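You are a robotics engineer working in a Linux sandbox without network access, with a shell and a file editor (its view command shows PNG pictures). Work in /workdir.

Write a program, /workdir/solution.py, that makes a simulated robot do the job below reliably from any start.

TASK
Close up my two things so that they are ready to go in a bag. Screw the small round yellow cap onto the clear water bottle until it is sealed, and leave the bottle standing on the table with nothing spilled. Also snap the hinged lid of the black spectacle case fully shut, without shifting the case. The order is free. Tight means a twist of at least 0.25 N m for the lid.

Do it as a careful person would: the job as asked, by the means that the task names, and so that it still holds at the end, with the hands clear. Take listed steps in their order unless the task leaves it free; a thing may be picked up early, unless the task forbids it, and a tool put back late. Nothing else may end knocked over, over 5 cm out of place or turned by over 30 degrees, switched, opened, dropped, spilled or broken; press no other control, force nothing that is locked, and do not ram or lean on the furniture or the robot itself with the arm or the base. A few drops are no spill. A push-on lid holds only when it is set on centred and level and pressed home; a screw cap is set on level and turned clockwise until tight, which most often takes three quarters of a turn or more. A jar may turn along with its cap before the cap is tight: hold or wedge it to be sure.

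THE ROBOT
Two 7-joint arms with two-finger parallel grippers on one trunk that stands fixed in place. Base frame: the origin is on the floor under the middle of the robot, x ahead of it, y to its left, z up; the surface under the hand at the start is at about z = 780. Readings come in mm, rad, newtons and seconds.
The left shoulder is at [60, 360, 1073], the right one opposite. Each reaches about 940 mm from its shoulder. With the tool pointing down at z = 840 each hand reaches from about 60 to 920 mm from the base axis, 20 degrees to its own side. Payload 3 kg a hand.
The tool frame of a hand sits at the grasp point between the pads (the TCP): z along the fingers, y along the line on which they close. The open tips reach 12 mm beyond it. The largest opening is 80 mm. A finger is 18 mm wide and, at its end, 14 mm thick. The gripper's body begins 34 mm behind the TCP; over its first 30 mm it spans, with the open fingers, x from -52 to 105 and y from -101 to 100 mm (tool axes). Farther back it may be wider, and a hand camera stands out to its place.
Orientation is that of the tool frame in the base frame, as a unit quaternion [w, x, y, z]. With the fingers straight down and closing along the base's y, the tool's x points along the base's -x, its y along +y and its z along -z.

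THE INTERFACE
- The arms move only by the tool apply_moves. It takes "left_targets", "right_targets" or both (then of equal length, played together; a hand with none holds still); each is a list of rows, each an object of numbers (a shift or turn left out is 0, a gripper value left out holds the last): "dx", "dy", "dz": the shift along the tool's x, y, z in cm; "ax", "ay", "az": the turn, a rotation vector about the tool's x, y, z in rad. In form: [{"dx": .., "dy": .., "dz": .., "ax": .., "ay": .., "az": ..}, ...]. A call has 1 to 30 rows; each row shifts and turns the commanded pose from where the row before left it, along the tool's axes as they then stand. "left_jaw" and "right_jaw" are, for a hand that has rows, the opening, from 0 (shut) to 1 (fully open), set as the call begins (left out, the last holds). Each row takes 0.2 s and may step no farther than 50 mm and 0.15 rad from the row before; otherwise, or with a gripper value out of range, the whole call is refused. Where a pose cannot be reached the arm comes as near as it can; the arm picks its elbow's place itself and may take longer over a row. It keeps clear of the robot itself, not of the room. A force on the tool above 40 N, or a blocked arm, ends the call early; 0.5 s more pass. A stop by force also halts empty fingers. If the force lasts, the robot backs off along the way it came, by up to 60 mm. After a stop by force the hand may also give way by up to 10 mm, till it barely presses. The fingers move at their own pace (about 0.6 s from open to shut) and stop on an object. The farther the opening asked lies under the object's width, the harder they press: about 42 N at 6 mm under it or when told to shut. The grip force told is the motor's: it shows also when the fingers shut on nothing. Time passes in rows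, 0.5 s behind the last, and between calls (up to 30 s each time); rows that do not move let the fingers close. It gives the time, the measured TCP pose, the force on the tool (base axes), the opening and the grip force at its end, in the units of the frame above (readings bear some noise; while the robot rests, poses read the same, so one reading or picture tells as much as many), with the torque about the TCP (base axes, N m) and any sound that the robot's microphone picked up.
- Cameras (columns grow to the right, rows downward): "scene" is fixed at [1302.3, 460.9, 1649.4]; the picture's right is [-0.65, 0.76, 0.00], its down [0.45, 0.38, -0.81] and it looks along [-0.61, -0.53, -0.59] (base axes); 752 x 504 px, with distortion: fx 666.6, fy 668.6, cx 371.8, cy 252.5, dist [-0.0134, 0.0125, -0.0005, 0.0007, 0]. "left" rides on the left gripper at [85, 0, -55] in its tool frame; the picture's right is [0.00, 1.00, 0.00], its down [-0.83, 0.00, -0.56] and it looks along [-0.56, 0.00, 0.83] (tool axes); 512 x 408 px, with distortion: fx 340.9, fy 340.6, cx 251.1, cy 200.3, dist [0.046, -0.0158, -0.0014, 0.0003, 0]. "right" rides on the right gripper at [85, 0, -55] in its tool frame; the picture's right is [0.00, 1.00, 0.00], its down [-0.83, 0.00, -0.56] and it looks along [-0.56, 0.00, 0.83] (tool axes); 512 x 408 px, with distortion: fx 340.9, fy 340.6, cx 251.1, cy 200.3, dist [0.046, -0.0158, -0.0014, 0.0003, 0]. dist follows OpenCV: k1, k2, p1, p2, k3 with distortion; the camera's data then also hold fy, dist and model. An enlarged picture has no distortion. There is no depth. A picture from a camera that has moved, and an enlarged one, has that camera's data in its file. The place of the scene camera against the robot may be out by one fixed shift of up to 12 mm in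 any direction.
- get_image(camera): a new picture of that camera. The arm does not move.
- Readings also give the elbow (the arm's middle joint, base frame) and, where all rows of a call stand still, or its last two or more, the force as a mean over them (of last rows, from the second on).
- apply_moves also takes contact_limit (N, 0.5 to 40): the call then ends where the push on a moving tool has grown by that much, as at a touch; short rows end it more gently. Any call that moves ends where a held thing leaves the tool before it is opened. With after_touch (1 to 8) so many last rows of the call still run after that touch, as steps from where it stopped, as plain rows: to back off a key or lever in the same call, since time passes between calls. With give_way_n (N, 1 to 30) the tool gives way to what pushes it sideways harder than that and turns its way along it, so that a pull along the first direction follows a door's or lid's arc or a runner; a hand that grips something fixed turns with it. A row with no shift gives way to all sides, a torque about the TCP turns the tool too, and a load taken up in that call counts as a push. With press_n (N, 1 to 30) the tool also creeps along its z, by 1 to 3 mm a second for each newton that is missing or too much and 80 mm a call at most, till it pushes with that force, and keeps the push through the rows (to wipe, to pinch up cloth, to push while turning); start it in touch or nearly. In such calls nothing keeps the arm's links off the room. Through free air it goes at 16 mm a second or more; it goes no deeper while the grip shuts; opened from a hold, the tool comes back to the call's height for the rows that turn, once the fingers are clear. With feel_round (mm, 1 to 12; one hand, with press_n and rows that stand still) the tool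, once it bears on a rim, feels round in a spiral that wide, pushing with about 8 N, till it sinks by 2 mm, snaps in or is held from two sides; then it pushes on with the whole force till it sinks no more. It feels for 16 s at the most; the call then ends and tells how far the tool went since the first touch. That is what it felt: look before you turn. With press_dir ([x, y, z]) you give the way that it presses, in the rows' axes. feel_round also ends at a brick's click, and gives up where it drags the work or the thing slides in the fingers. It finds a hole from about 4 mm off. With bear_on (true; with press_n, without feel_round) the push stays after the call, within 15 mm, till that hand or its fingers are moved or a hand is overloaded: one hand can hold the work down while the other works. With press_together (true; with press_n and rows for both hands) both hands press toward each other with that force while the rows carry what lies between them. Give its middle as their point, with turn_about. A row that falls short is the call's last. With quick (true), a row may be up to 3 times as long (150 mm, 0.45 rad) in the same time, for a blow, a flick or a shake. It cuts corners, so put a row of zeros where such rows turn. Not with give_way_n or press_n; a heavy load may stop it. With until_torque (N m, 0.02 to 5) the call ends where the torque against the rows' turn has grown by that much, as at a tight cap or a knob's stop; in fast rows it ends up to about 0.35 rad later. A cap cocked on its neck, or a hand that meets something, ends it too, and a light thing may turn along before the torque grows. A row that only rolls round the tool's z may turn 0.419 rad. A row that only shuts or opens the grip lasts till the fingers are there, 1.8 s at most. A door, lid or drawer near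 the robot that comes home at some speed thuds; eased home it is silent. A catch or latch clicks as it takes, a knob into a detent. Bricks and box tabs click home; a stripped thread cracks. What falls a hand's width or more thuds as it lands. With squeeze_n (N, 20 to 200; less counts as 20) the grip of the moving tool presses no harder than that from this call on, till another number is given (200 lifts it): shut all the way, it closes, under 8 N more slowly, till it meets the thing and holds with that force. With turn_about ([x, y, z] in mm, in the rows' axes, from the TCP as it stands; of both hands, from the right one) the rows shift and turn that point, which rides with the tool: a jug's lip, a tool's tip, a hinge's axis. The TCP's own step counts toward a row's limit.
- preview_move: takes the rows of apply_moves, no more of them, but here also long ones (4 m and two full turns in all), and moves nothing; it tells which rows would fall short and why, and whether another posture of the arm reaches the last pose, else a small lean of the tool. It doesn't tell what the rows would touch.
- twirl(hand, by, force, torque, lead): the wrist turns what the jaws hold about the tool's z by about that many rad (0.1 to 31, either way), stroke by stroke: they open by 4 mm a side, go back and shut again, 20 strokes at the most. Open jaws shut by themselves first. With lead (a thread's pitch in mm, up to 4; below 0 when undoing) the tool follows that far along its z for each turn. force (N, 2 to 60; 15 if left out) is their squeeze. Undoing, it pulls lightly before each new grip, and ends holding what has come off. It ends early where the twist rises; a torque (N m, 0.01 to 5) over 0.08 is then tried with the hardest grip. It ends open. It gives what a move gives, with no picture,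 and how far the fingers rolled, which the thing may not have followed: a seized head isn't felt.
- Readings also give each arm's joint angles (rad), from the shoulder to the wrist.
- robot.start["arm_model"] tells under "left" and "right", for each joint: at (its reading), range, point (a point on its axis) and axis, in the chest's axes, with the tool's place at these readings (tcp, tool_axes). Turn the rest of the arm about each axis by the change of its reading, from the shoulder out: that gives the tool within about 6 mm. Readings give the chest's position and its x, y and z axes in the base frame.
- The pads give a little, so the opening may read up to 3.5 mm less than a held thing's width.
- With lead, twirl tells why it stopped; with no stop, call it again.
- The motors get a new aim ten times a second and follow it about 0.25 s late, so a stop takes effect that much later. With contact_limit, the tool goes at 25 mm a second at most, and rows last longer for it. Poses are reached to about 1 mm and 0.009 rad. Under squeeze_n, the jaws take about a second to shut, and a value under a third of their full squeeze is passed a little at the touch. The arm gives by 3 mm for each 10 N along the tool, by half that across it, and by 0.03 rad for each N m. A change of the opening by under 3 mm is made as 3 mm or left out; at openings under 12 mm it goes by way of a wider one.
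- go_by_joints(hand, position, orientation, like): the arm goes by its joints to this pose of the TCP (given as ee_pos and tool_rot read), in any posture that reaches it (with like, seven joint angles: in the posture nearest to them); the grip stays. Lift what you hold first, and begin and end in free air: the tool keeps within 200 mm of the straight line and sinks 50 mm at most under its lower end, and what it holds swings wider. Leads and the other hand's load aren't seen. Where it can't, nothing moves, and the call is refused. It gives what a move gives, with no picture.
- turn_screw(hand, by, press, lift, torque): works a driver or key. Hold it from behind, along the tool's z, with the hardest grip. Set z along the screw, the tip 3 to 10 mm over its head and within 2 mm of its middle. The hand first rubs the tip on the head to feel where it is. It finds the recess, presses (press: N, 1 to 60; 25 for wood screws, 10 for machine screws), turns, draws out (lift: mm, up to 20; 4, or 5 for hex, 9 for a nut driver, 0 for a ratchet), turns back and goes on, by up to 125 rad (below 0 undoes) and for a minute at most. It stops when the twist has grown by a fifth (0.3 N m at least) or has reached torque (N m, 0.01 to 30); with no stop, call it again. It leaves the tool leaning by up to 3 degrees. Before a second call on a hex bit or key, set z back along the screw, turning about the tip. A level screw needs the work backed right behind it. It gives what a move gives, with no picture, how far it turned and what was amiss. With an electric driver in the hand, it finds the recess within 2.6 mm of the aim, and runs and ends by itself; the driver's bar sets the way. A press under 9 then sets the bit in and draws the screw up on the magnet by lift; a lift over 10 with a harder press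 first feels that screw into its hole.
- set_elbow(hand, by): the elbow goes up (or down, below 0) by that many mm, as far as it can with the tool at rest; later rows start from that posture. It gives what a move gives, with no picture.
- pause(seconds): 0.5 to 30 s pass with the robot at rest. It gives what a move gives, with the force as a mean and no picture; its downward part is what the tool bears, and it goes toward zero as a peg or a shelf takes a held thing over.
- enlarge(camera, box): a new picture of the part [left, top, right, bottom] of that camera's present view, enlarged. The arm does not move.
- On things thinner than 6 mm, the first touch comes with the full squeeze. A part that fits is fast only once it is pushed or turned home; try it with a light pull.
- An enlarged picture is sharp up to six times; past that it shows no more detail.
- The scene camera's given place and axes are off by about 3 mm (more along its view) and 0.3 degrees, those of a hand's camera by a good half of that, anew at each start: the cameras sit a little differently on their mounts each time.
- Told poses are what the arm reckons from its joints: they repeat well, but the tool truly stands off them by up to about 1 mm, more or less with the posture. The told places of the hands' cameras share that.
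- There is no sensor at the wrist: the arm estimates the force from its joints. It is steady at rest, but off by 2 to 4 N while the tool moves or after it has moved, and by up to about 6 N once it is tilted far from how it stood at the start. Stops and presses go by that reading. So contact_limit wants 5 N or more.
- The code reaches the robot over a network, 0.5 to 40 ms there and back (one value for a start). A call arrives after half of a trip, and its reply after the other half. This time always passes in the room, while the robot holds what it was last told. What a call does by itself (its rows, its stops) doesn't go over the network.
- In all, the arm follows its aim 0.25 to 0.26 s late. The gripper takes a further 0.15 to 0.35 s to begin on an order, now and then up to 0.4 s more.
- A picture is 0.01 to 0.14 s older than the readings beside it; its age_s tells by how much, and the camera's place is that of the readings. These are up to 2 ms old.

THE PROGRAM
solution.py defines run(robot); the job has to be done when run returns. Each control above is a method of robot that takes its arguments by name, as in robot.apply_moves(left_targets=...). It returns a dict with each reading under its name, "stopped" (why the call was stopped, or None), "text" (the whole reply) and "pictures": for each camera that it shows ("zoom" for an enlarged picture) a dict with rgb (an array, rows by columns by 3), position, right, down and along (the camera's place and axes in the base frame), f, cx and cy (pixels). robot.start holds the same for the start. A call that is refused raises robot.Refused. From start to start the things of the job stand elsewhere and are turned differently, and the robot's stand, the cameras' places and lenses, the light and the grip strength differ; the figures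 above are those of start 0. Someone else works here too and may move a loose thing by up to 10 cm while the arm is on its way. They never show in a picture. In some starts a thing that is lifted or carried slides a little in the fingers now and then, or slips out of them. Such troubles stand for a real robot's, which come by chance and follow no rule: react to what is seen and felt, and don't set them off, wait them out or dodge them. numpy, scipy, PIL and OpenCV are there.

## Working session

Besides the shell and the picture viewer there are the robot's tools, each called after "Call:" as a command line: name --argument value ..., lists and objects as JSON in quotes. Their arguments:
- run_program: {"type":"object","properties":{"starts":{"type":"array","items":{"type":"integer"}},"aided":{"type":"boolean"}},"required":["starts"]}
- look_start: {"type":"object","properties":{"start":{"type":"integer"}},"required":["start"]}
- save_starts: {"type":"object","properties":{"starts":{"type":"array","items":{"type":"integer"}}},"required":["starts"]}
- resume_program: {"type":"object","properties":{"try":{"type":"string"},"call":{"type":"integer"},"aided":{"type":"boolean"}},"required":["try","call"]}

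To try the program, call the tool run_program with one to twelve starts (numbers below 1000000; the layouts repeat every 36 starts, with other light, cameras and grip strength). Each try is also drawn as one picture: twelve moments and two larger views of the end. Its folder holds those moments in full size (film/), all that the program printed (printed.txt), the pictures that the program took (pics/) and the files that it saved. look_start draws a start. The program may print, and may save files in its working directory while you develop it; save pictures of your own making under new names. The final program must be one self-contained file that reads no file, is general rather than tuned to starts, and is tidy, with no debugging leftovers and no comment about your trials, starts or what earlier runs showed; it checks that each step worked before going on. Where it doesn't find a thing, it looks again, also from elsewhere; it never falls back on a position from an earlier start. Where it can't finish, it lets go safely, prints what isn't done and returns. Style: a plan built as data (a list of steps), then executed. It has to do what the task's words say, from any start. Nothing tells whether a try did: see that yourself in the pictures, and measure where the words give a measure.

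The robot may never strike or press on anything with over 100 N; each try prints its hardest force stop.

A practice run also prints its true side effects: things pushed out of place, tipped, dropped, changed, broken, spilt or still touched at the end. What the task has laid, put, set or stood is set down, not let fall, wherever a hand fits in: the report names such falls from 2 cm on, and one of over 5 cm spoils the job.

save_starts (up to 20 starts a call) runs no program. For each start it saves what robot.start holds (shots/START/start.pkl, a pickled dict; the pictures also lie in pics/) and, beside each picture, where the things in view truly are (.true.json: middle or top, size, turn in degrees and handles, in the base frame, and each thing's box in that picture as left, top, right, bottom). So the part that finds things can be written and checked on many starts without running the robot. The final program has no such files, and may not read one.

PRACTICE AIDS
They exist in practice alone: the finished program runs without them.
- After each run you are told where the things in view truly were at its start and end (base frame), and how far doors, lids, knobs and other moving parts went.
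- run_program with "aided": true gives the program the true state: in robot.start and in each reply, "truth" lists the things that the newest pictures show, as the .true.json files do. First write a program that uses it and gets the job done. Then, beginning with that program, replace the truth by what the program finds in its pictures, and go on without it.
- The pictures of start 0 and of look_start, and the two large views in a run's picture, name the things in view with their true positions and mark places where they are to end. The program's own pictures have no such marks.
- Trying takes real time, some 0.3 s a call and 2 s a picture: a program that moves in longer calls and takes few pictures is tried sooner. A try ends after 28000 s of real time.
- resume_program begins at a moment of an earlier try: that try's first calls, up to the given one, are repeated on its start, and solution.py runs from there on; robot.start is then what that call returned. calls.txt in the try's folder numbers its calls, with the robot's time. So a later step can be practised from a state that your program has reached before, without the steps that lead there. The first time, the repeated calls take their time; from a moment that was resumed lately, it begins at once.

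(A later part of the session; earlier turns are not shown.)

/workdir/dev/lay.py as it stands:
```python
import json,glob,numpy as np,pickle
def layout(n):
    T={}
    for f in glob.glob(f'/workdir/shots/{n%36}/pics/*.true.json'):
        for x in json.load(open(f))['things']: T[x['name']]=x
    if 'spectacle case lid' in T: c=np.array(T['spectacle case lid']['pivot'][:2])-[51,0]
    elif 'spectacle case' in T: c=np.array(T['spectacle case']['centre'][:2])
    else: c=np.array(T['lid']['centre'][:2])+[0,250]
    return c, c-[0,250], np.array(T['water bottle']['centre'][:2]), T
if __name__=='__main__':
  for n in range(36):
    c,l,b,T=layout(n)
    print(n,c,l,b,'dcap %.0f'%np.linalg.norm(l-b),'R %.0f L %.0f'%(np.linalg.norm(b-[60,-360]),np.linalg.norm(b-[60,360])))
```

```bash
cd /workdir && cat src/d_vision.py | sed -n 1,441p
```

```text
# ---------------------------------------------------------------- pictures

WOOD = np.array([165.0, 112.0, 72.0], np.float32)       # every picture is balanced to this desk colour
DESK_X, DESK_Y = (340.0, 1100.0), (-620.0, 620.0)       # the part of the desk that is searched


def ramp(values, zero, one):
    return np.clip((values - zero) / (one - zero), 0, 1)


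def white_balance(picture):
    """Gains that bring the desk's wood in this picture to WOOD."""
    rgb = picture["rgb"].reshape(-1, 3).astype(np.float32) + 1
    r, g, b = rgb.T
    woody = (r > 1.15 * g) & (r < 2 * g) & (g > 1.15 * b) & (g < 2.3 * b) & (r > 60)
    return WOOD / np.median(rgb[woody], axis=0) if woody.mean() > 0.03 else np.ones(3, np.float32)


def desk_grid(cell, height):
    x, y = np.meshgrid(np.arange(*DESK_X, cell), np.arange(*DESK_Y, cell), indexing="ij")
    return np.stack([x, y, np.full_like(x, height)], axis=-1)


class View:
    """A picture, its camera, and maps of what its pixels look like."""

    def __init__(self, picture, gains, shift=0.0, screens=()):
        self.position = np.array(picture["position"], float) + shift
        self.axes = np.array([picture[k] for k in ("right", "down", "along")], float)
        self.focal = np.array([picture["f"], picture.get("fy", picture["f"])], float)
        self.centre = np.array([picture["cx"], picture["cy"]], float)
        self.distortion = picture.get("dist")
        self.rgb = cv2.GaussianBlur(picture["rgb"].astype(np.float32), (0, 0), 0.6) * gains.astype(np.float32)
        self.clear = np.ones(self.rgb.shape[:2], np.float32)        # 0 where the robot is in the way
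        self.clear = self.without(screens).clear
        r, g, b = np.moveaxis(self.rgb, -1, 0)
        total = r + g + b + 20
        wood_hue = (WOOD[1] - WOOD[2]) / (WOOD[0] - WOOD[2])
        warmth, light = (r - b) / (r + b + 12), total / (WOOD.sum() + 20)
        off_wood = np.linalg.norm(self.rgb / total[..., None] - WOOD / (WOOD.sum() + 20), axis=2)
        self.maps = {
            "yellow": ramp((g - b - wood_hue * (r - b) - 3 * np.maximum(0, g - r)) / total, 0.01, 0.11),
            "black": ramp(np.abs(warmth), 0.34, 0.14) * ramp(light, 1.05, 0.75),
            "pale": np.maximum(ramp(warmth, 0.25, 0.12) * ramp(light, 0.8, 1.1), ramp((g - r) / total, 0.02, 0.08)),
            "wood": ramp(off_wood, 0.085, 0.06) * ramp(light, 0.58, 0.68),
        }

    def without(self, solids):
        """The same view with what these convex solids cover left out."""
        view = copy.copy(self)
        view.clear = self.clear.copy()
        for corners in solids:
            if self.depth(corners).min() > 15:
                cv2.fillConvexPoly(view.clear, np.round(self.hull(corners)).astype(np.int32), 0)
        return view

    def depth(self, points):
        return (points - self.position) @ self.axes[2]

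    def scale(self, place):
        """Pixels to a mm at this place."""
        return self.focal[0] / max(self.depth(place), 20.0)

    def project(self, points):
        local = (points - self.position) @ self.axes.T
        xy = local[..., :2] / np.maximum(local[..., 2:], 1.0)
        if self.distortion is not None:
            k1, k2, p1, p2, k3 = self.distortion
            x, y = np.clip(xy[..., 0], -1, 1), np.clip(xy[..., 1], -1, 1)
            r2 = x * x + y * y
            radial = r2 * (k1 + r2 * (k2 + r2 * k3))
            xy = xy + np.stack([x * radial + 2 * p1 * x * y + p2 * (r2 + 2 * x * x),
                                y * radial + 2 * p2 * x * y + p1 * (r2 + 2 * y * y)], axis=-1)
        return np.clip(xy * self.focal + self.centre, -5000, 5000)

    def on_level(self, pixel, height):
        """About where a pixel's ray meets a level plane."""
        ray = np.append((pixel - self.centre) / self.focal, 1) @ self.axes
        return self.position + ray * (height - self.position[2]) / min(ray[2], -0.05)

    def hull(self, points):
        return cv2.convexHull(self.project(points).astype(np.float32))[:, 0].astype(float)

    @staticmethod
    def sample(image, pixels):
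        """The image at pixels of shape (rows, columns, 2); zero outside it."""
        return cv2.remap(image, pixels.astype(np.float32), None, cv2.INTER_LINEAR)

    def at(self, image, points):
        """One of the view's maps where these points appear."""
        return self.sample(image, self.project(points)[None])[0]

    def shows(self, points):
        """The share of these points that nothing hides and that lie in the picture."""
        return float(self.at(self.clear, points).mean())


def finger_screens(pose, width):
    """The corners of the four convex pieces that enclose a hand's fingers."""
    sections = [(13, -1, 16), (-10, -1, 17), (-40, 6, 36)]      # z, and from where to where outside the gap
    return [np.array([pose[0] + pose[1] @ [x, side * (width / 2 + y), z]
                      for z, *span in pair for y in span for x in (-10, 10)])
            for side in (1, -1) for pair in zip(sections, sections[1:])]


def mount_error(view, pose, width):
    """How far a hand's camera sits off its told place, in the tool frame: seen from the seams of its pads."""
    seam = np.vstack([np.linspace(a, b, 6) for a, b in PAD_SEAMS]) + [0, width / 2, 0]
    sides = np.array([np.vstack([(seam + [0, across, 0]) * [1, side, 1] for side in (1, -1)]) for across in (0.6, -0.6)])
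    light = np.log(cv2.GaussianBlur(view.rgb.sum(axis=2), (0, 0), 1.5) + 30)
    error = np.zeros(3)
    for step in (1.0, 0.15):
        tries = error + step * np.mgrid[-8:9, -8:9, -8:9].reshape(3, -1).T
        pale, dark = (view.sample(light, view.project(pose[0] + (points - tries[:, None]) @ pose[1].T)) for points in sides)
        error = tries[np.argmax((pale - dark).mean(axis=1) - (pale - dark).std(axis=1) / 2)]
    return error


# ---------------------------------------------------------------- fitting outlines to pictures

def circle(radius, height, count=24):
    turn = np.linspace(0, 2 * math.pi, count, endpoint=False)
    return np.stack([radius * np.cos(turn), radius * np.sin(turn), np.full(count, height)], axis=1)


def disc(radius, cell, height):
    x, y = np.mgrid[-radius:radius + cell:cell, -radius:radius + cell:cell].reshape(2, -1)
    return np.column_stack([x, y, np.full(len(x), height)])[np.hypot(x, y) <= radius]


def drum(radius, height):
    return np.vstack([circle(radius, 0), circle(radius, height)])


def half_case():
    """Points on one half of the case as (towards the hinge, along it, over the rim), from the hinge."""
    turn = (np.arange(20) // 5 + np.arange(20) % 5 / 4) * math.pi / 2
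    corner = np.sign(np.stack([np.cos(turn[2::5]), np.sin(turn[2::5])], 1)).repeat(5, axis=0)
    rim = corner * (np.array([CASE_WIDTH, CASE_LENGTH]) / 2 - CASE_CORNER)
    outward = np.stack([np.cos(turn), np.sin(turn)], 1)
    return np.vstack([np.column_stack([rim + (CASE_CORNER - inset) * outward - [HINGE_BACK, 0], np.full(20, over)])
                      for inset, over in CASE_PROFILE])


CAP_POINTS = np.vstack([drum(CAP_RADIUS, CAP_HEIGHT - CAP_BEVEL), circle(CAP_RADIUS - CAP_BEVEL, CAP_HEIGHT)])
CAP_POINTS -= CAP_HEIGHT / 2 * UP
RING_POINTS = drum(RING_RADIUS, RING_TOP - RING_FOOT)
HALF_CASE = half_case()
GLOBE = np.vstack([circle(math.cos(a), math.sin(a), 10) for a in np.linspace(-1.3, 1.3, 5)])


def cap_solids(cap):
    return [cap.centre + CAP_POINTS @ cap.axes.T]


def case_solids(values):
    case = Case(*values[:3], abs(values[3]))
    return [case.hinge + HALF_CASE * [1, 1, -1] @ case.axes.T, case.hinge + HALF_CASE @ case.lid_axes().T]


def bottle_solids(xy):
    body = np.vstack([drum(BOTTLE_RADIUS + 3, 140), circle(RING_RADIUS + 4, MOUTH - TABLE)])
    return [body + point(xy, TABLE)]


def outline(view, solids, count=64):
    """Points round the joint outline of convex solids, with their outward normals and spacing."""
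    hulls = [view.hull(points) for points in solids]
    sides = [np.roll(hull, -1, axis=0) - hull for hull in hulls]
    lengths = [np.linalg.norm(side, axis=1) + 1e-9 for side in sides]
    normals = [side[:, ::-1] * [1, -1] / length[:, None] for side, length in zip(sides, lengths)]
    parts = []
    for i, (hull, side, length) in enumerate(zip(hulls, sides, lengths)):
        ends = np.cumsum(length)
        along = (np.arange(count) + 0.5) * ends[-1] / count
        k = np.searchsorted(ends, along)
        at = hull[k] + side[k] * (1 - (ends[k] - along) / length[k])[:, None]
        share = np.ones(count)
        for j in range(len(hulls)):
            if j != i:
                share *= ramp((at @ normals[j].T - (hulls[j] * normals[j]).sum(1)).max(axis=1), 0, 3)
        parts.append((at, normals[i][k], share * ends[-1] / count))
    return [np.concatenate(column) for column in zip(*parts)]


# What is fitted: its colour, its solids for given values, what change of each value counts as a mm,
# which side of the outline is used (1 the camera's, -1 the far one, 0 all), and the least quality.
Model = namedtuple("Model", "colour solids units side least")
Sighting = namedtuple("Sighting", "values quality seen")

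CASE = Model("black", case_solids, (1, 1, 0.8 * DEG, 0.8 * DEG), 0, 0.6)
STILL_CAP = Model("yellow", lambda values: cap_solids(Cap.lying(*values)), (1, 1, 0, 0), 0, 0.87)
ROLLING_CAP = STILL_CAP._replace(units=(1, 1, 3 * DEG, 0))
RING = Model("yellow", lambda xy: [RING_POINTS + point(xy, RING_FOOT)], (1, 1), 1, 0.75)


def edge_evidence(view, model, values, reach):
    """For each point of the outline: how the colour falls across it, and its share, in view or not."""
    solids = model.solids(values)
    at, normal, length = outline(view, solids)
    if model.side:
        top, foot = view.project(solids[0].mean(axis=0) + [UP, -UP])
        length = length * ramp(model.side * normal @ (foot - top) / (np.linalg.norm(foot - top) + 1e-9), -0.3, -0.1)
    offsets = np.array([-1, -0.5, -0.2, 0.2, 0.5, 1])[:, None, None]
    pixels = at + offsets * max(reach * view.scale(solids[0][0]), 2.0) * normal
    across = view.sample(view.maps[model.colour], pixels)
    inside, outside = across[:3], across[:2:-1]
    if model.side > 0:                                  # of several edges one over the other, the lowest counts
        inside, outside = np.maximum.accumulate(inside[::-1])[::-1], np.maximum.accumulate(outside)
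    return inside - outside, length * view.sample(view.clear, pixels).min(axis=0) / (length.sum() + 1e-9)


def fit(views, model, start, reaches):
    """Moves a model until its outline lies on the edge of its colour, searching ever less widely.

    The quality is the share of the visible outline that is a true edge.
    """
    values, steps = np.array(start, float), np.diag(model.units)[np.nonzero(model.units)]
    for reach in reaches:
        def loss(change):
            evidence = (edge_evidence(view, model, values + change @ steps, reach) for view in views)
            return change @ change / (80 * reach ** 2) - sum(falls.mean(axis=0) @ shares for falls, shares in evidence)
        spans = [np.arange(-3, 4) * reach / 2 if i < 2 and reach == reaches[0] else [0.0] for i in range(len(steps))]
        first = min(map(np.array, itertools.product(*spans)), key=loss)
        simplex = first + np.vstack([np.zeros(len(steps)), 0.5 * reach * np.eye(len(steps))])
        best = minimize(loss, simplex[0], method="Nelder-Mead",
                        options=dict(initial_simplex=simplex, xatol=0.04 * reach, fatol=1, maxfev=220))
        values = values + best.x @ steps
    evidence = [edge_evidence(view, model, values, reaches[-1]) for view in views]
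    good = sum(shares @ (falls.max(axis=0) > 0.3) for falls, shares in evidence)
    seen = [shares.sum() for _, shares in evidence]
    return Sighting(values, good / max(sum(seen), 1e-6), max(seen))


# ---------------------------------------------------------------- where the things may be

def yellow_spots(view, height, inner, count):
    """Places where a level disc or ring of the cap's size at this height looks yellow, and its rim doesn't."""
    grid = desk_grid(2.0, height)
    yellow = view.sample(view.maps["yellow"] * view.clear, view.project(grid))
    radius = 2 * np.hypot(*np.mgrid[-18:19, -18:19])
    spot, rim = (radius >= inner) & (radius <= CAP_RADIUS + 1), (radius >= 26) & (radius <= 34)
    score = cv2.filter2D(yellow, -1, spot / spot.sum() - rim / rim.sum())
    rows, columns = np.nonzero((score >= cv2.dilate(score, np.ones((13, 13)))) & (score > 0.04))
    return [grid[rows[i], columns[i], :2] for i in np.argsort(-score[rows, columns])[:count]]


def bottle_body(views, xy):
    """How far the views agree that the bottle's pale body stands there; black things may hide it."""
    body = np.vstack([circle(18, z) for z in np.linspace(20, 120, 6)]) + point(xy, TABLE)
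    shares = [(view.at(view.maps["pale"] * view.clear, body).mean(),
               view.at((1 - view.maps["black"] * (1 - view.maps["pale"])) * view.clear, body).mean()) for view in views]
    return min([pale / shown for pale, shown in shares if shown > 0.3], default=0.0)


def case_guesses(view):
    """Poses of the case whose outline best covers a black patch in the picture."""
    black = cv2.morphologyEx((view.maps["black"] * view.clear > 0.5).astype(np.uint8), cv2.MORPH_CLOSE, np.ones((3, 3)))
    count, labels, stats, centres = cv2.connectedComponentsWithStats(cv2.morphologyEx(black, cv2.MORPH_OPEN, np.ones((7, 7))))
    ranked = []
    for patch in range(1, count):
        middle = view.on_level(centres[patch], TABLE + 35)
        area = stats[patch, cv2.CC_STAT_AREA] / view.scale(middle) ** 2 / (CASE_LENGTH * CASE_WIDTH)
        if not (0.4 < area < 3 and DESK_X[0] < middle[0] < DESK_X[1] and DESK_Y[0] < middle[1] < DESK_Y[1]):
            continue
        for yaw in range(-180, 180, 20):
            for angle in (0, 50, 100):
                case = Case(middle[0], middle[1], yaw * DEG, angle * DEG)
                for _ in range(3):
                    drawn, tried = np.zeros_like(black), case
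                    for points in case_solids(case):
                        cv2.fillConvexPoly(drawn, np.round(view.hull(points)).astype(np.int32), 1)
                    drawn[view.clear == 0] = 0
                    m = cv2.moments(drawn, True)
                    off = middle - view.on_level(np.array([m["m10"], m["m01"]]) / max(m["m00"], 1), TABLE + 35)
                    case = case._replace(x=case.x + off[0], y=case.y + off[1])
                shared = np.count_nonzero(labels[drawn > 0] == patch)
                ranked.append((shared / (m["m00"] + stats[patch, cv2.CC_STAT_AREA] - shared), tried))
    return [case for overlap, case in sorted(ranked, reverse=True)[:4] if overlap > 0.55]


def yellow_middle(view, place):
    """The middle of the yellow patch about this place, on its level."""
    for _ in range(3):
        grid = place + disc(28, 2.0, 0)
        place = np.average(grid, axis=0, weights=view.at(view.maps["yellow"] * view.clear, grid) + 1e-6)
    return place[:2]


def facing(view, cap):
    """1 if the cap's top looks straight at the camera, -1 if its opening does."""
    return unit(view.position - cap.centre) @ cap.axes[:, 2]


def near_face(view, cap):
    """Points on the face that the cap turns to the camera, in the cap's axes."""
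    return disc(11.5, 0.5, math.copysign(CAP_HEIGHT / 2, facing(view, cap)))


def shows_face(view, cap):
    """How squarely the view shows that face; 0 if a part of it is hidden."""
    return abs(facing(view, cap)) * (view.shows(cap.centre + 1.2 * near_face(view, cap) @ cap.axes.T) > 0.995)


def looks_hollow(view, cap):
    """Whether that face is unevenly lit, as the cap's inside is and its top isn't."""
    face = near_face(view, cap)
    light = np.log(view.at(cv2.GaussianBlur(view.rgb[..., 1], (0, 0), 1.0), cap.centre + face @ cap.axes.T) + 10)
    return np.std(light - face @ np.linalg.lstsq(face, light, rcond=None)[0]) > 0.045


def cap_at(views, xy, last):
    """The cap as it lies near this place, or None. It may take two views to tell whether it is flat or on its side."""
    def fits(model, *lie):
        starts = [yellow_middle(view, Cap.lying(*xy, *lie).centre) for view in views]
        found = [fit([view], model, [*start, *lie], (5, 2, 1.5)) for view, start in zip(views, starts)]
        return [(view, each) for view, each in zip(views, found) if each.seen > 0.25]
    found = fits(STILL_CAP, last.yaw, last.tilt) if last and not last.on_bottle and apart(last, xy) < 20 else []
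    known = bool(found) and all(each.quality > STILL_CAP.least for _, each in found)
    if not known:
        choices = [fits(STILL_CAP, 0.0, 0.0)] + [fits(ROLLING_CAP, yaw * DEG, math.pi / 2) for yaw in range(0, 180, 45)]
        found = max(choices, key=lambda found: sum(each.quality - 0.02 * each.values[3] for _, each in found))
    caps = [(view, Cap.lying(*each.values)) for view, each in found if each.quality > STILL_CAP.least]
    if not caps:
        return None
    cap = caps[0][1]._replace(yaw=min(caps, key=lambda pair: abs(facing(*pair)))[1].yaw)
    view, faced = max(caps, key=lambda pair: shows_face(*pair))
    if shows_face(view, faced) > 0.4 * known and looks_hollow(view, faced) == (facing(view, cap) > 0):
        return cap._replace(yaw=cap.yaw + math.pi, tilt=math.pi - cap.tilt)
    return cap


def cap_on(view, bottle):
    """The cap as it sits on the bottle, level or askew, or None."""
    grid = point(bottle, MOUTH) + np.moveaxis(np.mgrid[-30:31, -30:31, 0:1], 0, -1)[:, :, 0]
    yellow = (view.sample(view.maps["yellow"] * view.clear, view.project(grid)) > 0.15).astype(np.uint8)
    patch = cv2.morphologyEx(yellow, cv2.MORPH_OPEN, cv2.getStructuringElement(cv2.MORPH_ELLIPSE, (13, 13))) > 0
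    if patch[22:39, 22:39].mean() < 0.4:
        return None
    middle = grid[patch].mean(axis=0)
    level = Model("yellow", lambda z: cap_solids(Cap(*bottle, z[0], 0, 0)), (1,), -1, 0.7)
    found = fit([view], level, [CAP_SEATED], (6, 2, 1.5))
    if found.quality > level.least:
        return Cap(*bottle, found.values[0], bearing(bottle, middle), 0.0)
    return Cap(*middle, bearing(bottle, middle), 40 * DEG)


def sag(view, place):
    """How far the lower edge of a held cap or ring hangs under that place, or None if it isn't seen."""
    turns = bearing(place, view.position) + np.linspace(-0.6, 0.6, 9)
    face = place + CAP_RADIUS * np.column_stack([np.cos(turns), np.sin(turns), 0 * turns])
    drops = np.arange(-7, 20, 0.25)
    yellow = view.sample(view.maps["yellow"], view.project(face - drops[:, None, None] * UP)).mean(axis=1)
    falls = np.convolve(yellow, np.repeat([-0.125, 0.125], 8), "valid") * (1 - np.abs(drops[7:-8]) / 40)
    return drops[7 + np.argmax(falls)] if falls.max() > 0.15 else None


def find_case(views, last):
    """The case, near where it was last seen or else anywhere."""
    fits = [fit(views, CASE, last, (9, 3))] if last else []
    if not fits or fits[0].quality < 0.85:
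        fits += [fit(views, CASE, guess, (9, 3)) for view in views for guess in case_guesses(view)]
    fits = [found for found in fits if found.quality > CASE.least and found.seen > 0.6]
    if not fits:
        return None
    x, y, yaw, angle = max(fits, key=lambda found: found.quality).values
    return Case(x, y, yaw, abs(angle))


class Eyes:
    """The two hand cameras."""

    def __init__(self, robot, hands):
        self.robot, self.hands = robot, hands
        self.gains, self.mounts = {}, {}
        for hand in hands:
            picture = robot.start["pictures"][hand.side]
            self.gains[hand] = white_balance(picture)
            self.mounts[hand] = mount_error(View(picture, self.gains[hand]), hand.pose, hand.width)

    def develop(self, hand, picture):
        screens = finger_screens(hand.pose, hand.width)
        for other in self.hands:
            if other is not hand and other.pose[0][2] > RING_FOOT:
                screens += finger_screens(other.pose, other.width)
                screens += [b.centre + b.radius * GLOBE for b in other.arm.shapes(other.posture)]
        view = View(picture, self.gains[hand], hand.pose[1] @ self.mounts[hand], screens)
        view.hand = hand
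        return view

    def look(self, hand):
        return self.develop(hand, self.robot.get_image(camera=hand.side)["pictures"][hand.side])

    def closer(self, view, place):
        """An enlarged picture round the place."""
        size = np.array(view.clear.shape[::-1])
        half = size / 2 * np.clip(70 * view.scale(place) / size[1], 1 / 6, 1)
        middle = np.clip(view.project(place), half, size - half)
        box = np.concatenate([middle - half, middle + half]).round().tolist()
        return self.develop(view.hand, self.robot.enlarge(camera=view.hand.side, box=box)["pictures"]["zoom"])

    def close_ups(self, views, model, guesses, screens=()):
        """Yields the likeliest guesses, each with its enlarged pictures; these are taken as they are asked for."""
        rough = [fit([view.without(screens)], model, guess, (5, 2)) for view, guess in guesses]
        views, tried = [view.without(screens) for view in views], []
        for xy, quality, seen in sorted(rough, key=lambda found: -found.quality * min(found.seen, 0.7)):
            if quality < 0.35 or seen < 0.25 or len(tried) == 4 or any(apart(xy, other) < 12 for other in tried):
                continue
            tried.append(xy)
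            points = model.solids(xy)[0]
            ranked = sorted(views, key=lambda view: -view.scale(points[0]) * view.shows(points) ** 2)
            yield xy, (self.closer(view, points.mean(axis=0)).without(screens) for view in ranked if view.shows(points) > 0.25)

    def find_cap(self, views, screens, last):
        """The cap on the desk, or None."""
        guesses = [(view, [*xy, 0, 0]) for view in views
                   for xy in yellow_spots(view.without(screens), TABLE + CAP_HEIGHT / 2, 0, 4)]
        caps = (cap_at(list(close), xy[:2], last) for xy, close in self.close_ups(views, STILL_CAP, guesses, screens))
        return next(filter(None, caps), None)

    def find_bottle(self, views, last):
        """Where the bottle stands, and the cap if that is on it. A cap that sits askew may hide the ring."""
        def close_ups():
            if last is not None:
                yield from self.close_ups(views, RING, [(view, last) for view in views])
            yield from self.close_ups(views, RING, [
                (view, xy) for view in views for height, inner in ((RING_TOP - 2, 13), (MOUTH - 5, 0))
                for xy in yellow_spots(view, height, inner, 12) if bottle_body(views, xy) > 0.55])
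        for xy, close in close_ups():
            for view in close:
                ring = fit([view], RING, xy, (5, 2, 1.5))
                if ring.quality > RING.least and ring.seen > 0.25:
                    return ring.values, cap_on(view, ring.values)
        if last is not None and bottle_body(views, last) > 0.55:
            for view in views:
                cap = cap_on(view, last)
                if cap is not None:
                    return last, cap
        return None, None
```

```bash
cd /workdir && ls runs/068_start1009/pics/*.png | xargs -n1 basename | tr '\n' ' ' | cut -c1-900; echo; sed -n 1,200p runs/068_start1009/log.txt | cut -c1-170 | sed -n 1,90p; cat dev/vlib.py
```

```text
134_left.png 135_right.png 148_left.png 149_right.png 150_left.png 151_right.png 152_zoom.png 153_zoom.png 154_zoom.png 158_left.png 159_right.png 160_zoom.png 161_zoom.png 162_zoom.png 164_left.png 165_right.png 166_zoom.png 169_left.png 173_left.png 181_left.png 182_right.png 183_zoom.png 184_zoom.png 185_zoom.png 189_left.png 190_right.png 191_zoom.png 192_zoom.png 193_zoom.png 195_left.png 196_right.png 197_zoom.png 200_left.png 203_left.png 205_left.png 210_left.png 211_right.png 212_zoom.png 218_left.png 219_zoom.png 220_zoom.png 222_left.png 223_zoom.png 230_left.png 231_zoom.png 233_left.png 234_zoom.png 243_left.png 244_right.png 245_zoom.png 246_zoom.png 247_zoom.png 251_left.png 252_zoom.png 253_zoom.png 255_left.png 256_zoom.png 262_left.png 263_zoom.png 266_left.png 267_zoom.png 276_left.png 277_right.png 278_zoom.png 279_zoom.png 280_zoom.png 283_left.png 284_zoom.png 285_z

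   129.0 r apply_moves {'right_targets': 1} tcp [ 691.2   42.1 1010.1] w 30.8 g 23.8 F [-1.3 -0.2 -0.5] q [0.18, 0.74, 0.6, 1.28, -0.5, 1.19, 0.96] Tz -0.92 0.08
   129.9 r apply_moves {'right_targets': 1, 'right_jaw': 0.65} tcp [ 691.2   41.7 1009.9] w 51.7 g 0.0 F [-0.9  0.3 -1.4] q [0.18, 0.74, 0.6, 1.28, -0.5, 1.19, 0.96] Tz -
   130.6 r apply_moves {'right_targets': 1, 'right_jaw': 0.65} tcp [ 691.2   41.8 1009.9] w 51.7 g 0.1 F [-0.9  0.3 -1.5] q [0.18, 0.74, 0.6, 1.28, -0.5, 1.19, 0.96] Tz -
   131.7 r apply_moves {'right_targets': 3} tcp [ 685.    42.2 1067.6] w 51.7 g 0.0 F [ 0.6  0.7 -1.8] q [0.19, 0.68, 0.61, 1.21, -0.47, 1.3, 0.93] Tz -0.86 -0.02
   132.8 r apply_moves {'right_targets': 1, 'right_jaw': 1.0} tcp [ 684.9   42.2 1067.5] w 79.8 g 0.0 F [ 0.8  0.6 -1.8] q [0.19, 0.68, 0.61, 1.21, -0.47, 1.3, 0.93] Tz -
   135.6 r go_by_joints {} tcp [ 450.2 -275.5 1299.8] w 79.8 g 0.1 F [0.  3.  0.5] q [0.23, -0.57, -0.03, 2.08, 0.04, 1.46, -0.3] Tz -0.75 -0.03
   137.1 l apply_moves {'left_targets': 1, 'left_jaw': 1.0} tcp [688.8  37.6 968.5] w 80.0 g 0.1 F [4. 0. 0.] q [0.32, 0.51, -0.0, 2.01, 2.31, 1.12, -2.69] Tz -0.71 -0.04
   138.6 l apply_moves {'left_targets': 5} tcp [ 661.5   85.1 1066.8] w 80.0 g 0.2 F [ 4.2 -0.3 -1.5] q [0.28, 0.22, -0.02, 2.17, 2.2, 1.07, -2.55] Tz -0.74 0.06
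   139.3 l apply_moves {'left_targets': 1, 'left_jaw': 1.0} tcp [ 661.3   85.  1067.2] w 80.0 g 0.1 F [ 3.9  0.5 -0.8] q [0.28, 0.22, -0.02, 2.17, 2.2, 1.07, -2.55] Tz -0
   143.0 l go_by_joints {} tcp [ 450.3  275.7 1300.4] w 80.0 g 0.0 F [ 0.6 -2.  -0.4] q [0.23, -0.57, -0.03, 2.08, 0.04, 1.46, -0.3] Tz -0.02 0.02
STEP find the things
     truth l B [[689.0, 34.0, 886.0], -62.0, 0] L [[792.0, 201.0, 817.0], -0.0]
     truth r B [[689.0, 34.0, 886.0], -62.0, 0] L [[792.0, 201.0, 817.0], -0.0]
  LOOK ('bottle', 'case', 'cap') missing [] case [794.5 201.7  -0.9   0. ] bottle [688.9  33.3] cap [721.1 146.9 786.5   0.    0. ] cpu 1.3
  cpu 1.3
STEP make room to work
   152.6 l apply_moves {'left_targets': 1, 'left_jaw': 0.75} tcp [ 450.4  275.3 1300.2] w 59.9 g 0.1 F [ 0.7 -2.1 -0.5] q [0.23, -0.57, -0.03, 2.08, 0.04, 1.46, -0.3] Tz 
   155.6 l go_by_joints {} tcp [ 688.4   32.8 1067.9] w 59.9 g 0.1 F [-0.6 -1.8 -0.9] q [0.48, 0.52, -0.0, 1.34, 0.0, 1.28, -0.0] Tz -0.03 0.0
     truth l B [[689.0, 34.0, 886.0], -62.0, 0] cap [[719.0, 147.0, 786.0], -117.0, 0] case [[792.0, 201.0, 790.0], -90.0, 0] L [[792.0, 201.0, 817.0], -0.0]
     truth r B [[689.0, 34.0, 886.0], -62.0, 0] cap [[719.0, 147.0, 786.0], -117.0, 0] case [[792.0, 201.0, 790.0], -90.0, 0] L [[792.0, 201.0, 817.0], -0.0]
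  LOOK ('bottle', 'case', 'cap') missing [] case [793.  198.8  -0.9   3.8] bottle [688.7  34.6] cap [720.5 148.  786.5   0.    0. ] cpu 0.4
   156.9 l apply_moves {'left_targets': 2} tcp [ 689.4   35.4 1038.4] w 59.9 g 0.0 F [-0.6 -1.  -0.1] q [0.48, 0.54, -0.0, 1.39, 0.01, 1.22, -0.0] Tz -0.04 -0.15
     truth l B [[689.0, 34.0, 886.0], -62.0, 0] cap [[719.0, 147.0, 786.0], -117.0, 0] case [[792.0, 201.0, 790.0], -90.0, 0] L [[792.0, 201.0, 817.0], -0.0]
     truth r B [[689.0, 34.0, 886.0], -62.0, 0] cap [[719.0, 147.0, 786.0], -117.0, 0] case [[792.0, 201.0, 790.0], -90.0, 0] L [[792.0, 201.0, 817.0], -0.0]
  LOOK ('bottle',) missing [] case [793.  198.8  -0.9   3.8] bottle [688.5  34.3] cap [720.5 148.  786.5   0.    0. ] cpu 0.1
   158.4 l apply_moves {'left_targets': 4} tcp [689.5  35.  982.1] w 59.9 g 0.0 F [ 0.  -0.8  0.6] q [0.48, 0.58, -0.0, 1.47, 0.0, 1.1, 0.0] Tz -0.1 -0.11
   160.2 l apply_moves {'left_targets': 1, 'left_jaw': 0.0, 'squeeze_n': 60} tcp [688.9  35.2 981.9] w 26.5 g 41.1 F [-0.3 -1.1  0.1] q [0.48, 0.58, -0.0, 1.47, 0.0, 1.1,
     truth l B [[689.0, 34.0, 887.0], -62.0, 0] cap [[719.0, 147.0, 786.0], -117.0, 0] case [[792.0, 201.0, 790.0], -90.0, 0] L [[792.0, 201.0, 817.0], -0.0]
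     sag -1.0
   161.1 l apply_moves {'left_targets': 2} tcp [689.6  35.1 992.3] w 27.6 g 0.4 F [-0.3 -2.3 -1. ] q [0.48, 0.57, 0.0, 1.46, 0.0, 1.12, 0.0] Tz 0.03 -0.12
   162.2 l apply_moves {'left_targets': 3} tcp [683.8  11.3 992.5] w 25.7 g 41.6 F [ 0.  -0.6  1. ] q [0.51, 0.59, 0.0, 1.42, -0.0, 1.13, 0.04] Tz -0.03 -0.12
     truth l B [[683.0, 13.0, 887.0], -63.0, 1] cap [[719.0, 147.0, 786.0], -117.0, 0] case [[792.0, 201.0, 790.0], -90.0, 0] L [[792.0, 201.0, 817.0], -0.0]
     sag 9.5
   163.6 l apply_moves {'left_targets': 5, 'contact_limit': 6} tcp [684.2  10.7 992.3] w 25.7 g 40.8 F [-0.4 -1.1 -2.1] q [0.51, 0.59, 0.0, 1.42, -0.01, 1.13, 0.04] Tz 0.
  cpu 7.9
PRINT Could not make room to work: the bottle slid in the fingers.
   164.8 l apply_moves {'left_targets': 1, 'left_jaw': 0.65} tcp [683.9  10.7 992.2] w 51.7 g 0.2 F [-0.4 -1.3 -0.7] q [0.51, 0.59, 0.0, 1.42, -0.01, 1.13, 0.04] Tz 0.03 
   165.9 l apply_moves {'left_targets': 3} tcp [ 683.2   10.9 1068.2] w 51.7 g 0.1 F [-0.2 -1.5 -0.9] q [0.5, 0.55, 0.01, 1.3, -0.01, 1.3, 0.04] Tz -0.04 0.06
   167.0 l apply_moves {'left_targets': 1, 'left_jaw': 1.0} tcp [ 683.2   10.7 1067.8] w 79.8 g 0.0 F [ 0.3 -1.4 -0.2] q [0.5, 0.55, 0.01, 1.3, -0.01, 1.29, 0.04] Tz -0.1
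   169.5 l go_by_joints {} tcp [ 449.6  275.4 1300. ] w 79.8 g 0.0 F [ 0.7 -0.4 -0.7] q [0.23, -0.57, -0.03, 2.08, 0.04, 1.46, -0.3] Tz -0.05 0.04
   170.2 r apply_moves {'right_targets': 1, 'right_jaw': 1.0} tcp [ 449.8 -274.9 1300.2] w 79.8 g 0.1 F [ 0.1  0.9 -0.2] q [0.23, -0.57, -0.03, 2.08, 0.04, 1.46, -0.3] Tz
STEP find the things
     truth l B [[683.0, 15.0, 886.0], -63.0, 0] L [[792.0, 201.0, 817.0], -0.0]
     truth r B [[683.0, 15.0, 886.0], -63.0, 0] L [[792.0, 201.0, 817.0], -0.0]
  LOOK ('bottle', 'case', 'cap') missing [] case [794.4 201.4  -0.9   0.3] bottle [682.8  15.2] cap [721.  147.3 786.5   0.    0. ] cpu 0.4
  cpu 0.4
STEP make room to work
   178.8 l apply_moves {'left_targets': 1, 'left_jaw': 0.75} tcp [ 449.9  275.2 1299.9] w 59.8 g 0.2 F [ 1.  -1.7 -1.3] q [0.23, -0.57, -0.03, 2.08, 0.04, 1.46, -0.3] Tz 
   181.6 l go_by_joints {} tcp [ 682.9   14.7 1067.8] w 59.8 g 0.0 F [-0.1 -0.4  0. ] q [0.5, 0.54, 0.0, 1.31, -0.01, 1.29, 0.01] Tz -0.05 -0.01
     truth l B [[683.0, 15.0, 886.0], -63.0, 0] cap [[719.0, 147.0, 786.0], -117.0, 0] case [[792.0, 201.0, 790.0], -90.0, 0] L [[792.0, 201.0, 817.0], -0.0]
     truth r B [[683.0, 15.0, 886.0], -63.0, 0] cap [[719.0, 147.0, 786.0], -117.0, 0] case [[792.0, 201.0, 790.0], -90.0, 0] L [[792.0, 201.0, 817.0], -0.0]
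  LOOK ('bottle', 'case', 'cap') missing ['case'] case [794.4 201.4  -0.9   0.3] bottle [682.5  15.9] cap [720.4 147.9 786.5   0.    0. ] cpu 0.4
   183.2 l apply_moves {'left_targets': 2} tcp [ 682.4   15.9 1037.5] w 59.8 g 0.0 F [-0.1 -1.4 -1.2] q [0.5, 0.54, 0.01, 1.38, 0.0, 1.21, -0.01] Tz -0.06 -0.03
     truth l B [[683.0, 15.0, 886.0], -63.0, 0] cap [[719.0, 147.0, 786.0], -117.0, 0] case [[792.0, 201.0, 790.0], -90.0, 0] L [[792.0, 201.0, 817.0], -0.0]
     truth r B [[683.0, 15.0, 886.0], -63.0, 0] cap [[719.0, 147.0, 786.0], -117.0, 0] case [[792.0, 201.0, 790.0], -90.0, 0] L [[792.0, 201.0, 817.0], -0.0]
  LOOK ('bottle',) missing [] case [794.4 201.4  -0.9   0.3] bottle [682.3  15.8] cap [720.4 147.9 786.5   0.    0. ] cpu 0.1
   184.6 l apply_moves {'left_targets': 4} tcp [682.6  16.1 982.5] w 59.8 g 0.0 F [ 0.2 -2.1 -0.3] q [0.49, 0.58, 0.01, 1.46, -0.0, 1.09, -0.01] Tz -0.04 -0.02
   185.9 l apply_moves {'left_targets': 1, 'left_jaw': 0.0, 'squeeze_n': 60} tcp [682.7  16.2 982.4] w 26.4 g 41.0 F [-0.1 -2.2 -0.4] q [0.49, 0.58, 0.01, 1.46, -0.0, 1.0
     truth l B [[683.0, 16.0, 887.0], -63.0, 0] cap [[719.0, 147.0, 786.0], -117.0, 0] case [[792.0, 201.0, 790.0], -90.0, 0] L [[792.0, 201.0, 817.0], -0.0]
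     sag -0.2
   186.8 l apply_moves {'left_targets': 2} tcp [682.4  15.9 989.1] w 26.4 g 41.5 F [-0.2 -0.5 -4.5] q [0.49, 0.58, 0.01, 1.45, -0.0, 1.11, -0.0] Tz -0.08 -0.01
   187.8 l apply_moves {'left_targets': 2} tcp [683.9  -1.7 990. ] w 26.4 g 40.7 F [ 0.6 -1.7 -4.5] q [0.51, 0.61, 0.02, 1.39, -0.01, 1.13, 0.02] Tz 0.0 0.02
     truth l B [[684.0, -2.0, 894.0], -63.0, 0] cap [[719.0, 147.0, 786.0], -117.0, 0] case [[792.0, 201.0, 790.0], -90.0, 0] L [[792.0, 201.0, 817.0], -0.0]
     sag -0.8
   188.7 l apply_moves {'left_targets': 2} tcp [683.8 -20.  990.6] w 26.4 g 40.9 F [-0.1 -1.2 -4.2] q [0.53, 0.65, 0.02, 1.33, -0.01, 1.16, 0.04] Tz -0.04 0.02
     truth l B [[684.0, -21.0, 895.0], -63.0, 0] cap [[719.0, 147.0, 786.0], -117.0, 0] case [[792.0, 201.0, 790.0], -90.0, 0] L [[792.0, 201.0, 817.0], -0.0]
     sag -0.8
   190.2 l apply_moves {'left_targets': 5, 'contact_limit': 6} tcp [683.6 -20.1 982.4] w 26.4 g 41.2 F [-1.7 -1.4  0.2] q [0.53, 0.66, 0.02, 1.34, -0.01, 1.14, 0.04] Tz 0
   192.2 l apply_moves {'left_targets': 1, 'left_jaw': 0.75} tcp [683.6 -20.  982.5] w 60.5 g 0.1 F [-1.1 -1.1 -0.6] q [0.53, 0.66, 0.02, 1.34, -0.01, 1.14, 0.04] Tz 0.0 
   193.3 l apply_moves {'left_targets': 3} tcp [ 683.3  -19.  1068. ] w 60.5 g 0.0 F [ 0.  -1.9 -2.3] q [0.52, 0.61, 0.03, 1.2, -0.01, 1.33, 0.04] Tz -0.01 0.09
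     truth l B [[684.0, -21.0, 886.0], -63.0, 0] cap [[719.0, 147.0, 786.0], -117.0, 0] case [[792.0, 201.0, 790.0], -90.0, 0] L [[792.0, 201.0, 817.0], -0.0]
     truth r B [[684.0, -21.0, 886.0], -63.0, 0] cap [[719.0, 147.0, 786.0], -117.0, 0] case [[792.0, 201.0, 790.0], -90.0, 0] L [[792.0, 201.0, 817.0], -0.0]
  LOOK ('bottle',) missing [] case [794.4 201.4  -0.9   0.3] bottle [683.8 -20.7] cap [720.4 147.9 786.5   0.    0. ] cpu 0.1
   194.9 l apply_moves {'left_targets': 1, 'left_jaw': 1.0} tcp [ 683.   -18.8 1068. ] w 80.0 g 0.1 F [-0.2 -1.1 -1.6] q [0.52, 0.61, 0.03, 1.2, -0.01, 1.33, 0.04] Tz 0.0
   197.5 l go_by_joints {} tcp [ 449.3  275.6 1299.8] w 80.0 g 0.1 F [ 1.1 -2.8 -1.6] q [0.24, -0.57, -0.04, 2.08, 0.03, 1.46, -0.29] Tz -0.09 0.06
  cpu 8.1
STEP make room for the bottle
  cpu 1.9
STEP hold the bottle
   202.1 r apply_moves {'right_targets': 1, 'right_jaw': 1.0} tcp [ 449.8 -275.  1300.2] w 79.8 g 0.0 F [0.2 2.6 1.4] q [0.23, -0.57, -0.03, 2.08, 0.04, 1.46, -0.3] Tz -0
   205.9 r go_by_joints {} tcp [ 654.4  -71.6 1068. ] w 79.8 g 0.1 F [ 1.2 -0.4  0.7] q [0.29, 0.21, -0.01, 2.18, 2.22, 1.06, -2.57] Tz -0.01 0.34
     truth l B [[684.0, -21.0, 886.0], -63.0, 0] cap [[719.0, 147.0, 786.0], -117.0, 0] case [[792.0, 201.0, 790.0], -90.0, 0] L [[792.0, 201.0, 817.0], -0.0]
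  LOOK ('bottle', 'case', 'cap') missing [] case [794.3 200.1  -0.9   0. ] bottle [684.3 -21.5] cap [721.2 146.9 786.5   0.    0. ] cpu 0.2
   207.4 r apply_moves {'right_targets': 4} tcp [654.3 -73.3 968.2] w 79.8 g 0.1 F [0.2 0.1 0.8] q [0.27, 0.41, -0.01, 2.17, 2.28, 1.18, -2.73] Tz -0.05 0.18
     truth l B [[684.0, -21.0, 886.0], -63.0, 0] cap [[719.0, 147.0, 786.0], -117.0, 0] case [[792.0, 201.0, 790.0], -90.0, 0] L [[792.0, 201.0, 817.0], -0.0]
  LOOK ('bottle',) missing [] case [794.3 200.1  -0.9   0. ] bottle [684.2 -21.5] cap [721.2 146.9 786.5   0.    0. ] cpu 0.1
   209.2 r apply_moves {'right_targets': 6} tcp [682.4 -25.3 967.5] w 79.8 g 0.0 F [ 0.8 -3.1  0.3] q [0.32, 0.5, 0.02, 2.01, 2.33, 1.09, -2.71] Tz -0.06 0.52
   212.1 r apply_moves {'right_targets': 1, 'right_jaw': 0.0, 'squeeze_n': 20} tcp [682.1 -25.2 967.6] w 31.5 g 20.5 F [ 0.9 -3.   0.4] q [0.32, 0.5, 0.02, 2.01, 2.33, 1.
   213.3 r apply_moves {'right_targets': 1, 'right_jaw': 0.0, 'squeeze_n': 60} tcp [682.1 -25.2 967.5] w 31.1 g 39.8 F [ 0.9 -3.3  0.2] q [0.32, 0.5, 0.02, 2.01, 2.33, 1.
  cpu 2.4
import sys,pickle,time,json,glob; sys.path.insert(0,'/workdir/dev')
from lay import layout
from util import load
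from PIL import Image
for f in ['a_head','b_geom','c_kin','d_vision']: exec(open(f'/workdir/src/{f}.py').read())
np.set_printoptions(precision=1, suppress=True, linewidth=200)
def draw(view,solids,im=None,k=2,col=(0,255,0)):
    if im is None: im=cv2.resize(np.clip(view.rgb*(0.6+0.4*view.clear[...,None]),0,255).astype(np.uint8),None,fx=k,fy=k,interpolation=cv2.INTER_CUBIC)
    at,n,l=outline(view,solids)
    for p,w in zip(at,l):
        if w>0: cv2.circle(im,(int((p[0]+.5)*k),int((p[1]+.5)*k)),1,col,-1)
    return im
def start_views(n,cal=True):
    s=pickle.load(open(f'/workdir/shots/{n}/start.pkl','rb')); V=[];E=[]
    for h in ('left','right'):
        pose=(np.array(s[h+'_ee_pos']),Rotation.from_quat(np.roll(s[h+'_tool_rot'],-1)).as_matrix())
        p=s['pictures'][h]; g=white_balance(p); e=mount_error(View(p,g),pose,s[h+'_width']); E.append(e)
        V.append(View(p,g,pose[1]@e*cal,finger_screens(pose,80)))
    return V,E
def runview(run,name,side=None,width=80):
    side=side or name.split('_')[1]
    d=f'/workdir/runs/{run}/pics/'
    f0=glob.glob(d+f'000_{side}.png') or sorted(glob.glob(d+f'*_{side}.png'))
    g=white_balance(load(f0[0])); p=load(d+name+'.png')
    scr=[]
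    if 'zoom' not in name:
        A=np.array([p['right'],p['down'],p['along']]).T; C=np.array([[0,1,0],unit([-.83,0,-.56]),unit([-.56,0,.83])]).T
        R=A@C.T; scr=finger_screens((p['position']-R@[85,0,-55],R),width)
    return View(p,g,0,scr)
CAMROT=np.array([[0,1,0],unit([-.83,0,-.56]),unit([-.56,0,.83])]).T
_mounts={}
def toolpose(p):
    R=np.array([p['right'],p['down'],p['along']]).T@CAMROT.T
    return (p['position']-R@[85,0,-55],R)
def mount(run,side):
    if (run,side) not in _mounts:
        p=load(f'/workdir/runs/{run}/pics/000_{side}.png'); g=white_balance(p)
        _mounts[run,side]=mount_error(View(p,g),toolpose(p),80.1),g
    return _mounts[run,side]
def calview(run,name,side=None,width=None,cal=1):
    d=f'/workdir/runs/{run}/pics/'; p=load(d+name+'.png'); parent=p
    if 'zoom' in name:
        k=int(name[:3])
        for f in sorted(glob.glob(d+'*_left.png')+glob.glob(d+'*_right.png'),reverse=True):
            if int(f.split('/')[-1][:3])<k:
                q=json.load(open(f.replace('.png','.json')))
                if np.linalg.norm(np.array(q['position'])-p['position'])<1.5: parent=load(f); side=f.split('_')[-1][:-4]; break
    else: side=name.split('_')[1]
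    e,g=mount(run,side); pose=toolpose(parent)
    v=View(p,g,pose[1]@e*cal,finger_screens(pose,width) if width else []); v.pose=pose; v.side=side
    return v
def recs(run):
    R=pickle.load(open(f'/workdir/runs/{run}/recs.pkl','rb'))
    F=sorted((f for f in glob.glob(f'/workdir/runs/{run}/pics/*.png') if int(f.split('/')[-1].split('_')[0])>0),key=lambda f:int(f.split('/')[-1].split('_')[0]))
    assert len(F)==len(R),(len(F),len(R))
    for r,f in zip(R,F): r['file'],r['run'],r['pic']=f,run,f.split('/')[-1][:-4]
    return R
def recview(r,screens=True):
    e,g=mount(r['run'],r['cam']); pose,width,_=r['hands'][r['cam']]
    return View(load(r['file']),g,pose[1]@e,finger_screens(pose,width) if screens else [])
def crop(r,c,size=36,px_out=200,txt='',solids=None):
    p=load(r['file']); v=recview(r); c=np.array(c,float); px=v.project(c); h=size*v.scale(c)
    if not(0<px[0]<512 and 0<px[1]<408): return None
    k=px_out/(2*h); M=np.array([[k,0,px_out/2-k*px[0]],[0,k,px_out/2-k*px[1]]])
    im=cv2.warpAffine(p['rgb'],M,(px_out,px_out),flags=cv2.INTER_CUBIC)
    if solids:
        at,n,l=outline(v,solids,40)
        for q in at: cv2.circle(im,tuple(np.round(M@[*q,1]).astype(int).tolist()),1,(0,255,0),-1)
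    cv2.putText(im,r['run'][-2:]+' '+r['pic']+' '+txt,(2,12),0,.4,(255,0,255)); return im
def sheet(ims,cols=6,out='/tmp/m.png'):
    ims=[i for i in ims if i is not None]
    while len(ims)%cols: ims.append(ims[0]*0)
    Image.fromarray(np.vstack([np.hstack(ims[i:i+cols]) for i in range(0,len(ims),cols)])).save(out)
```

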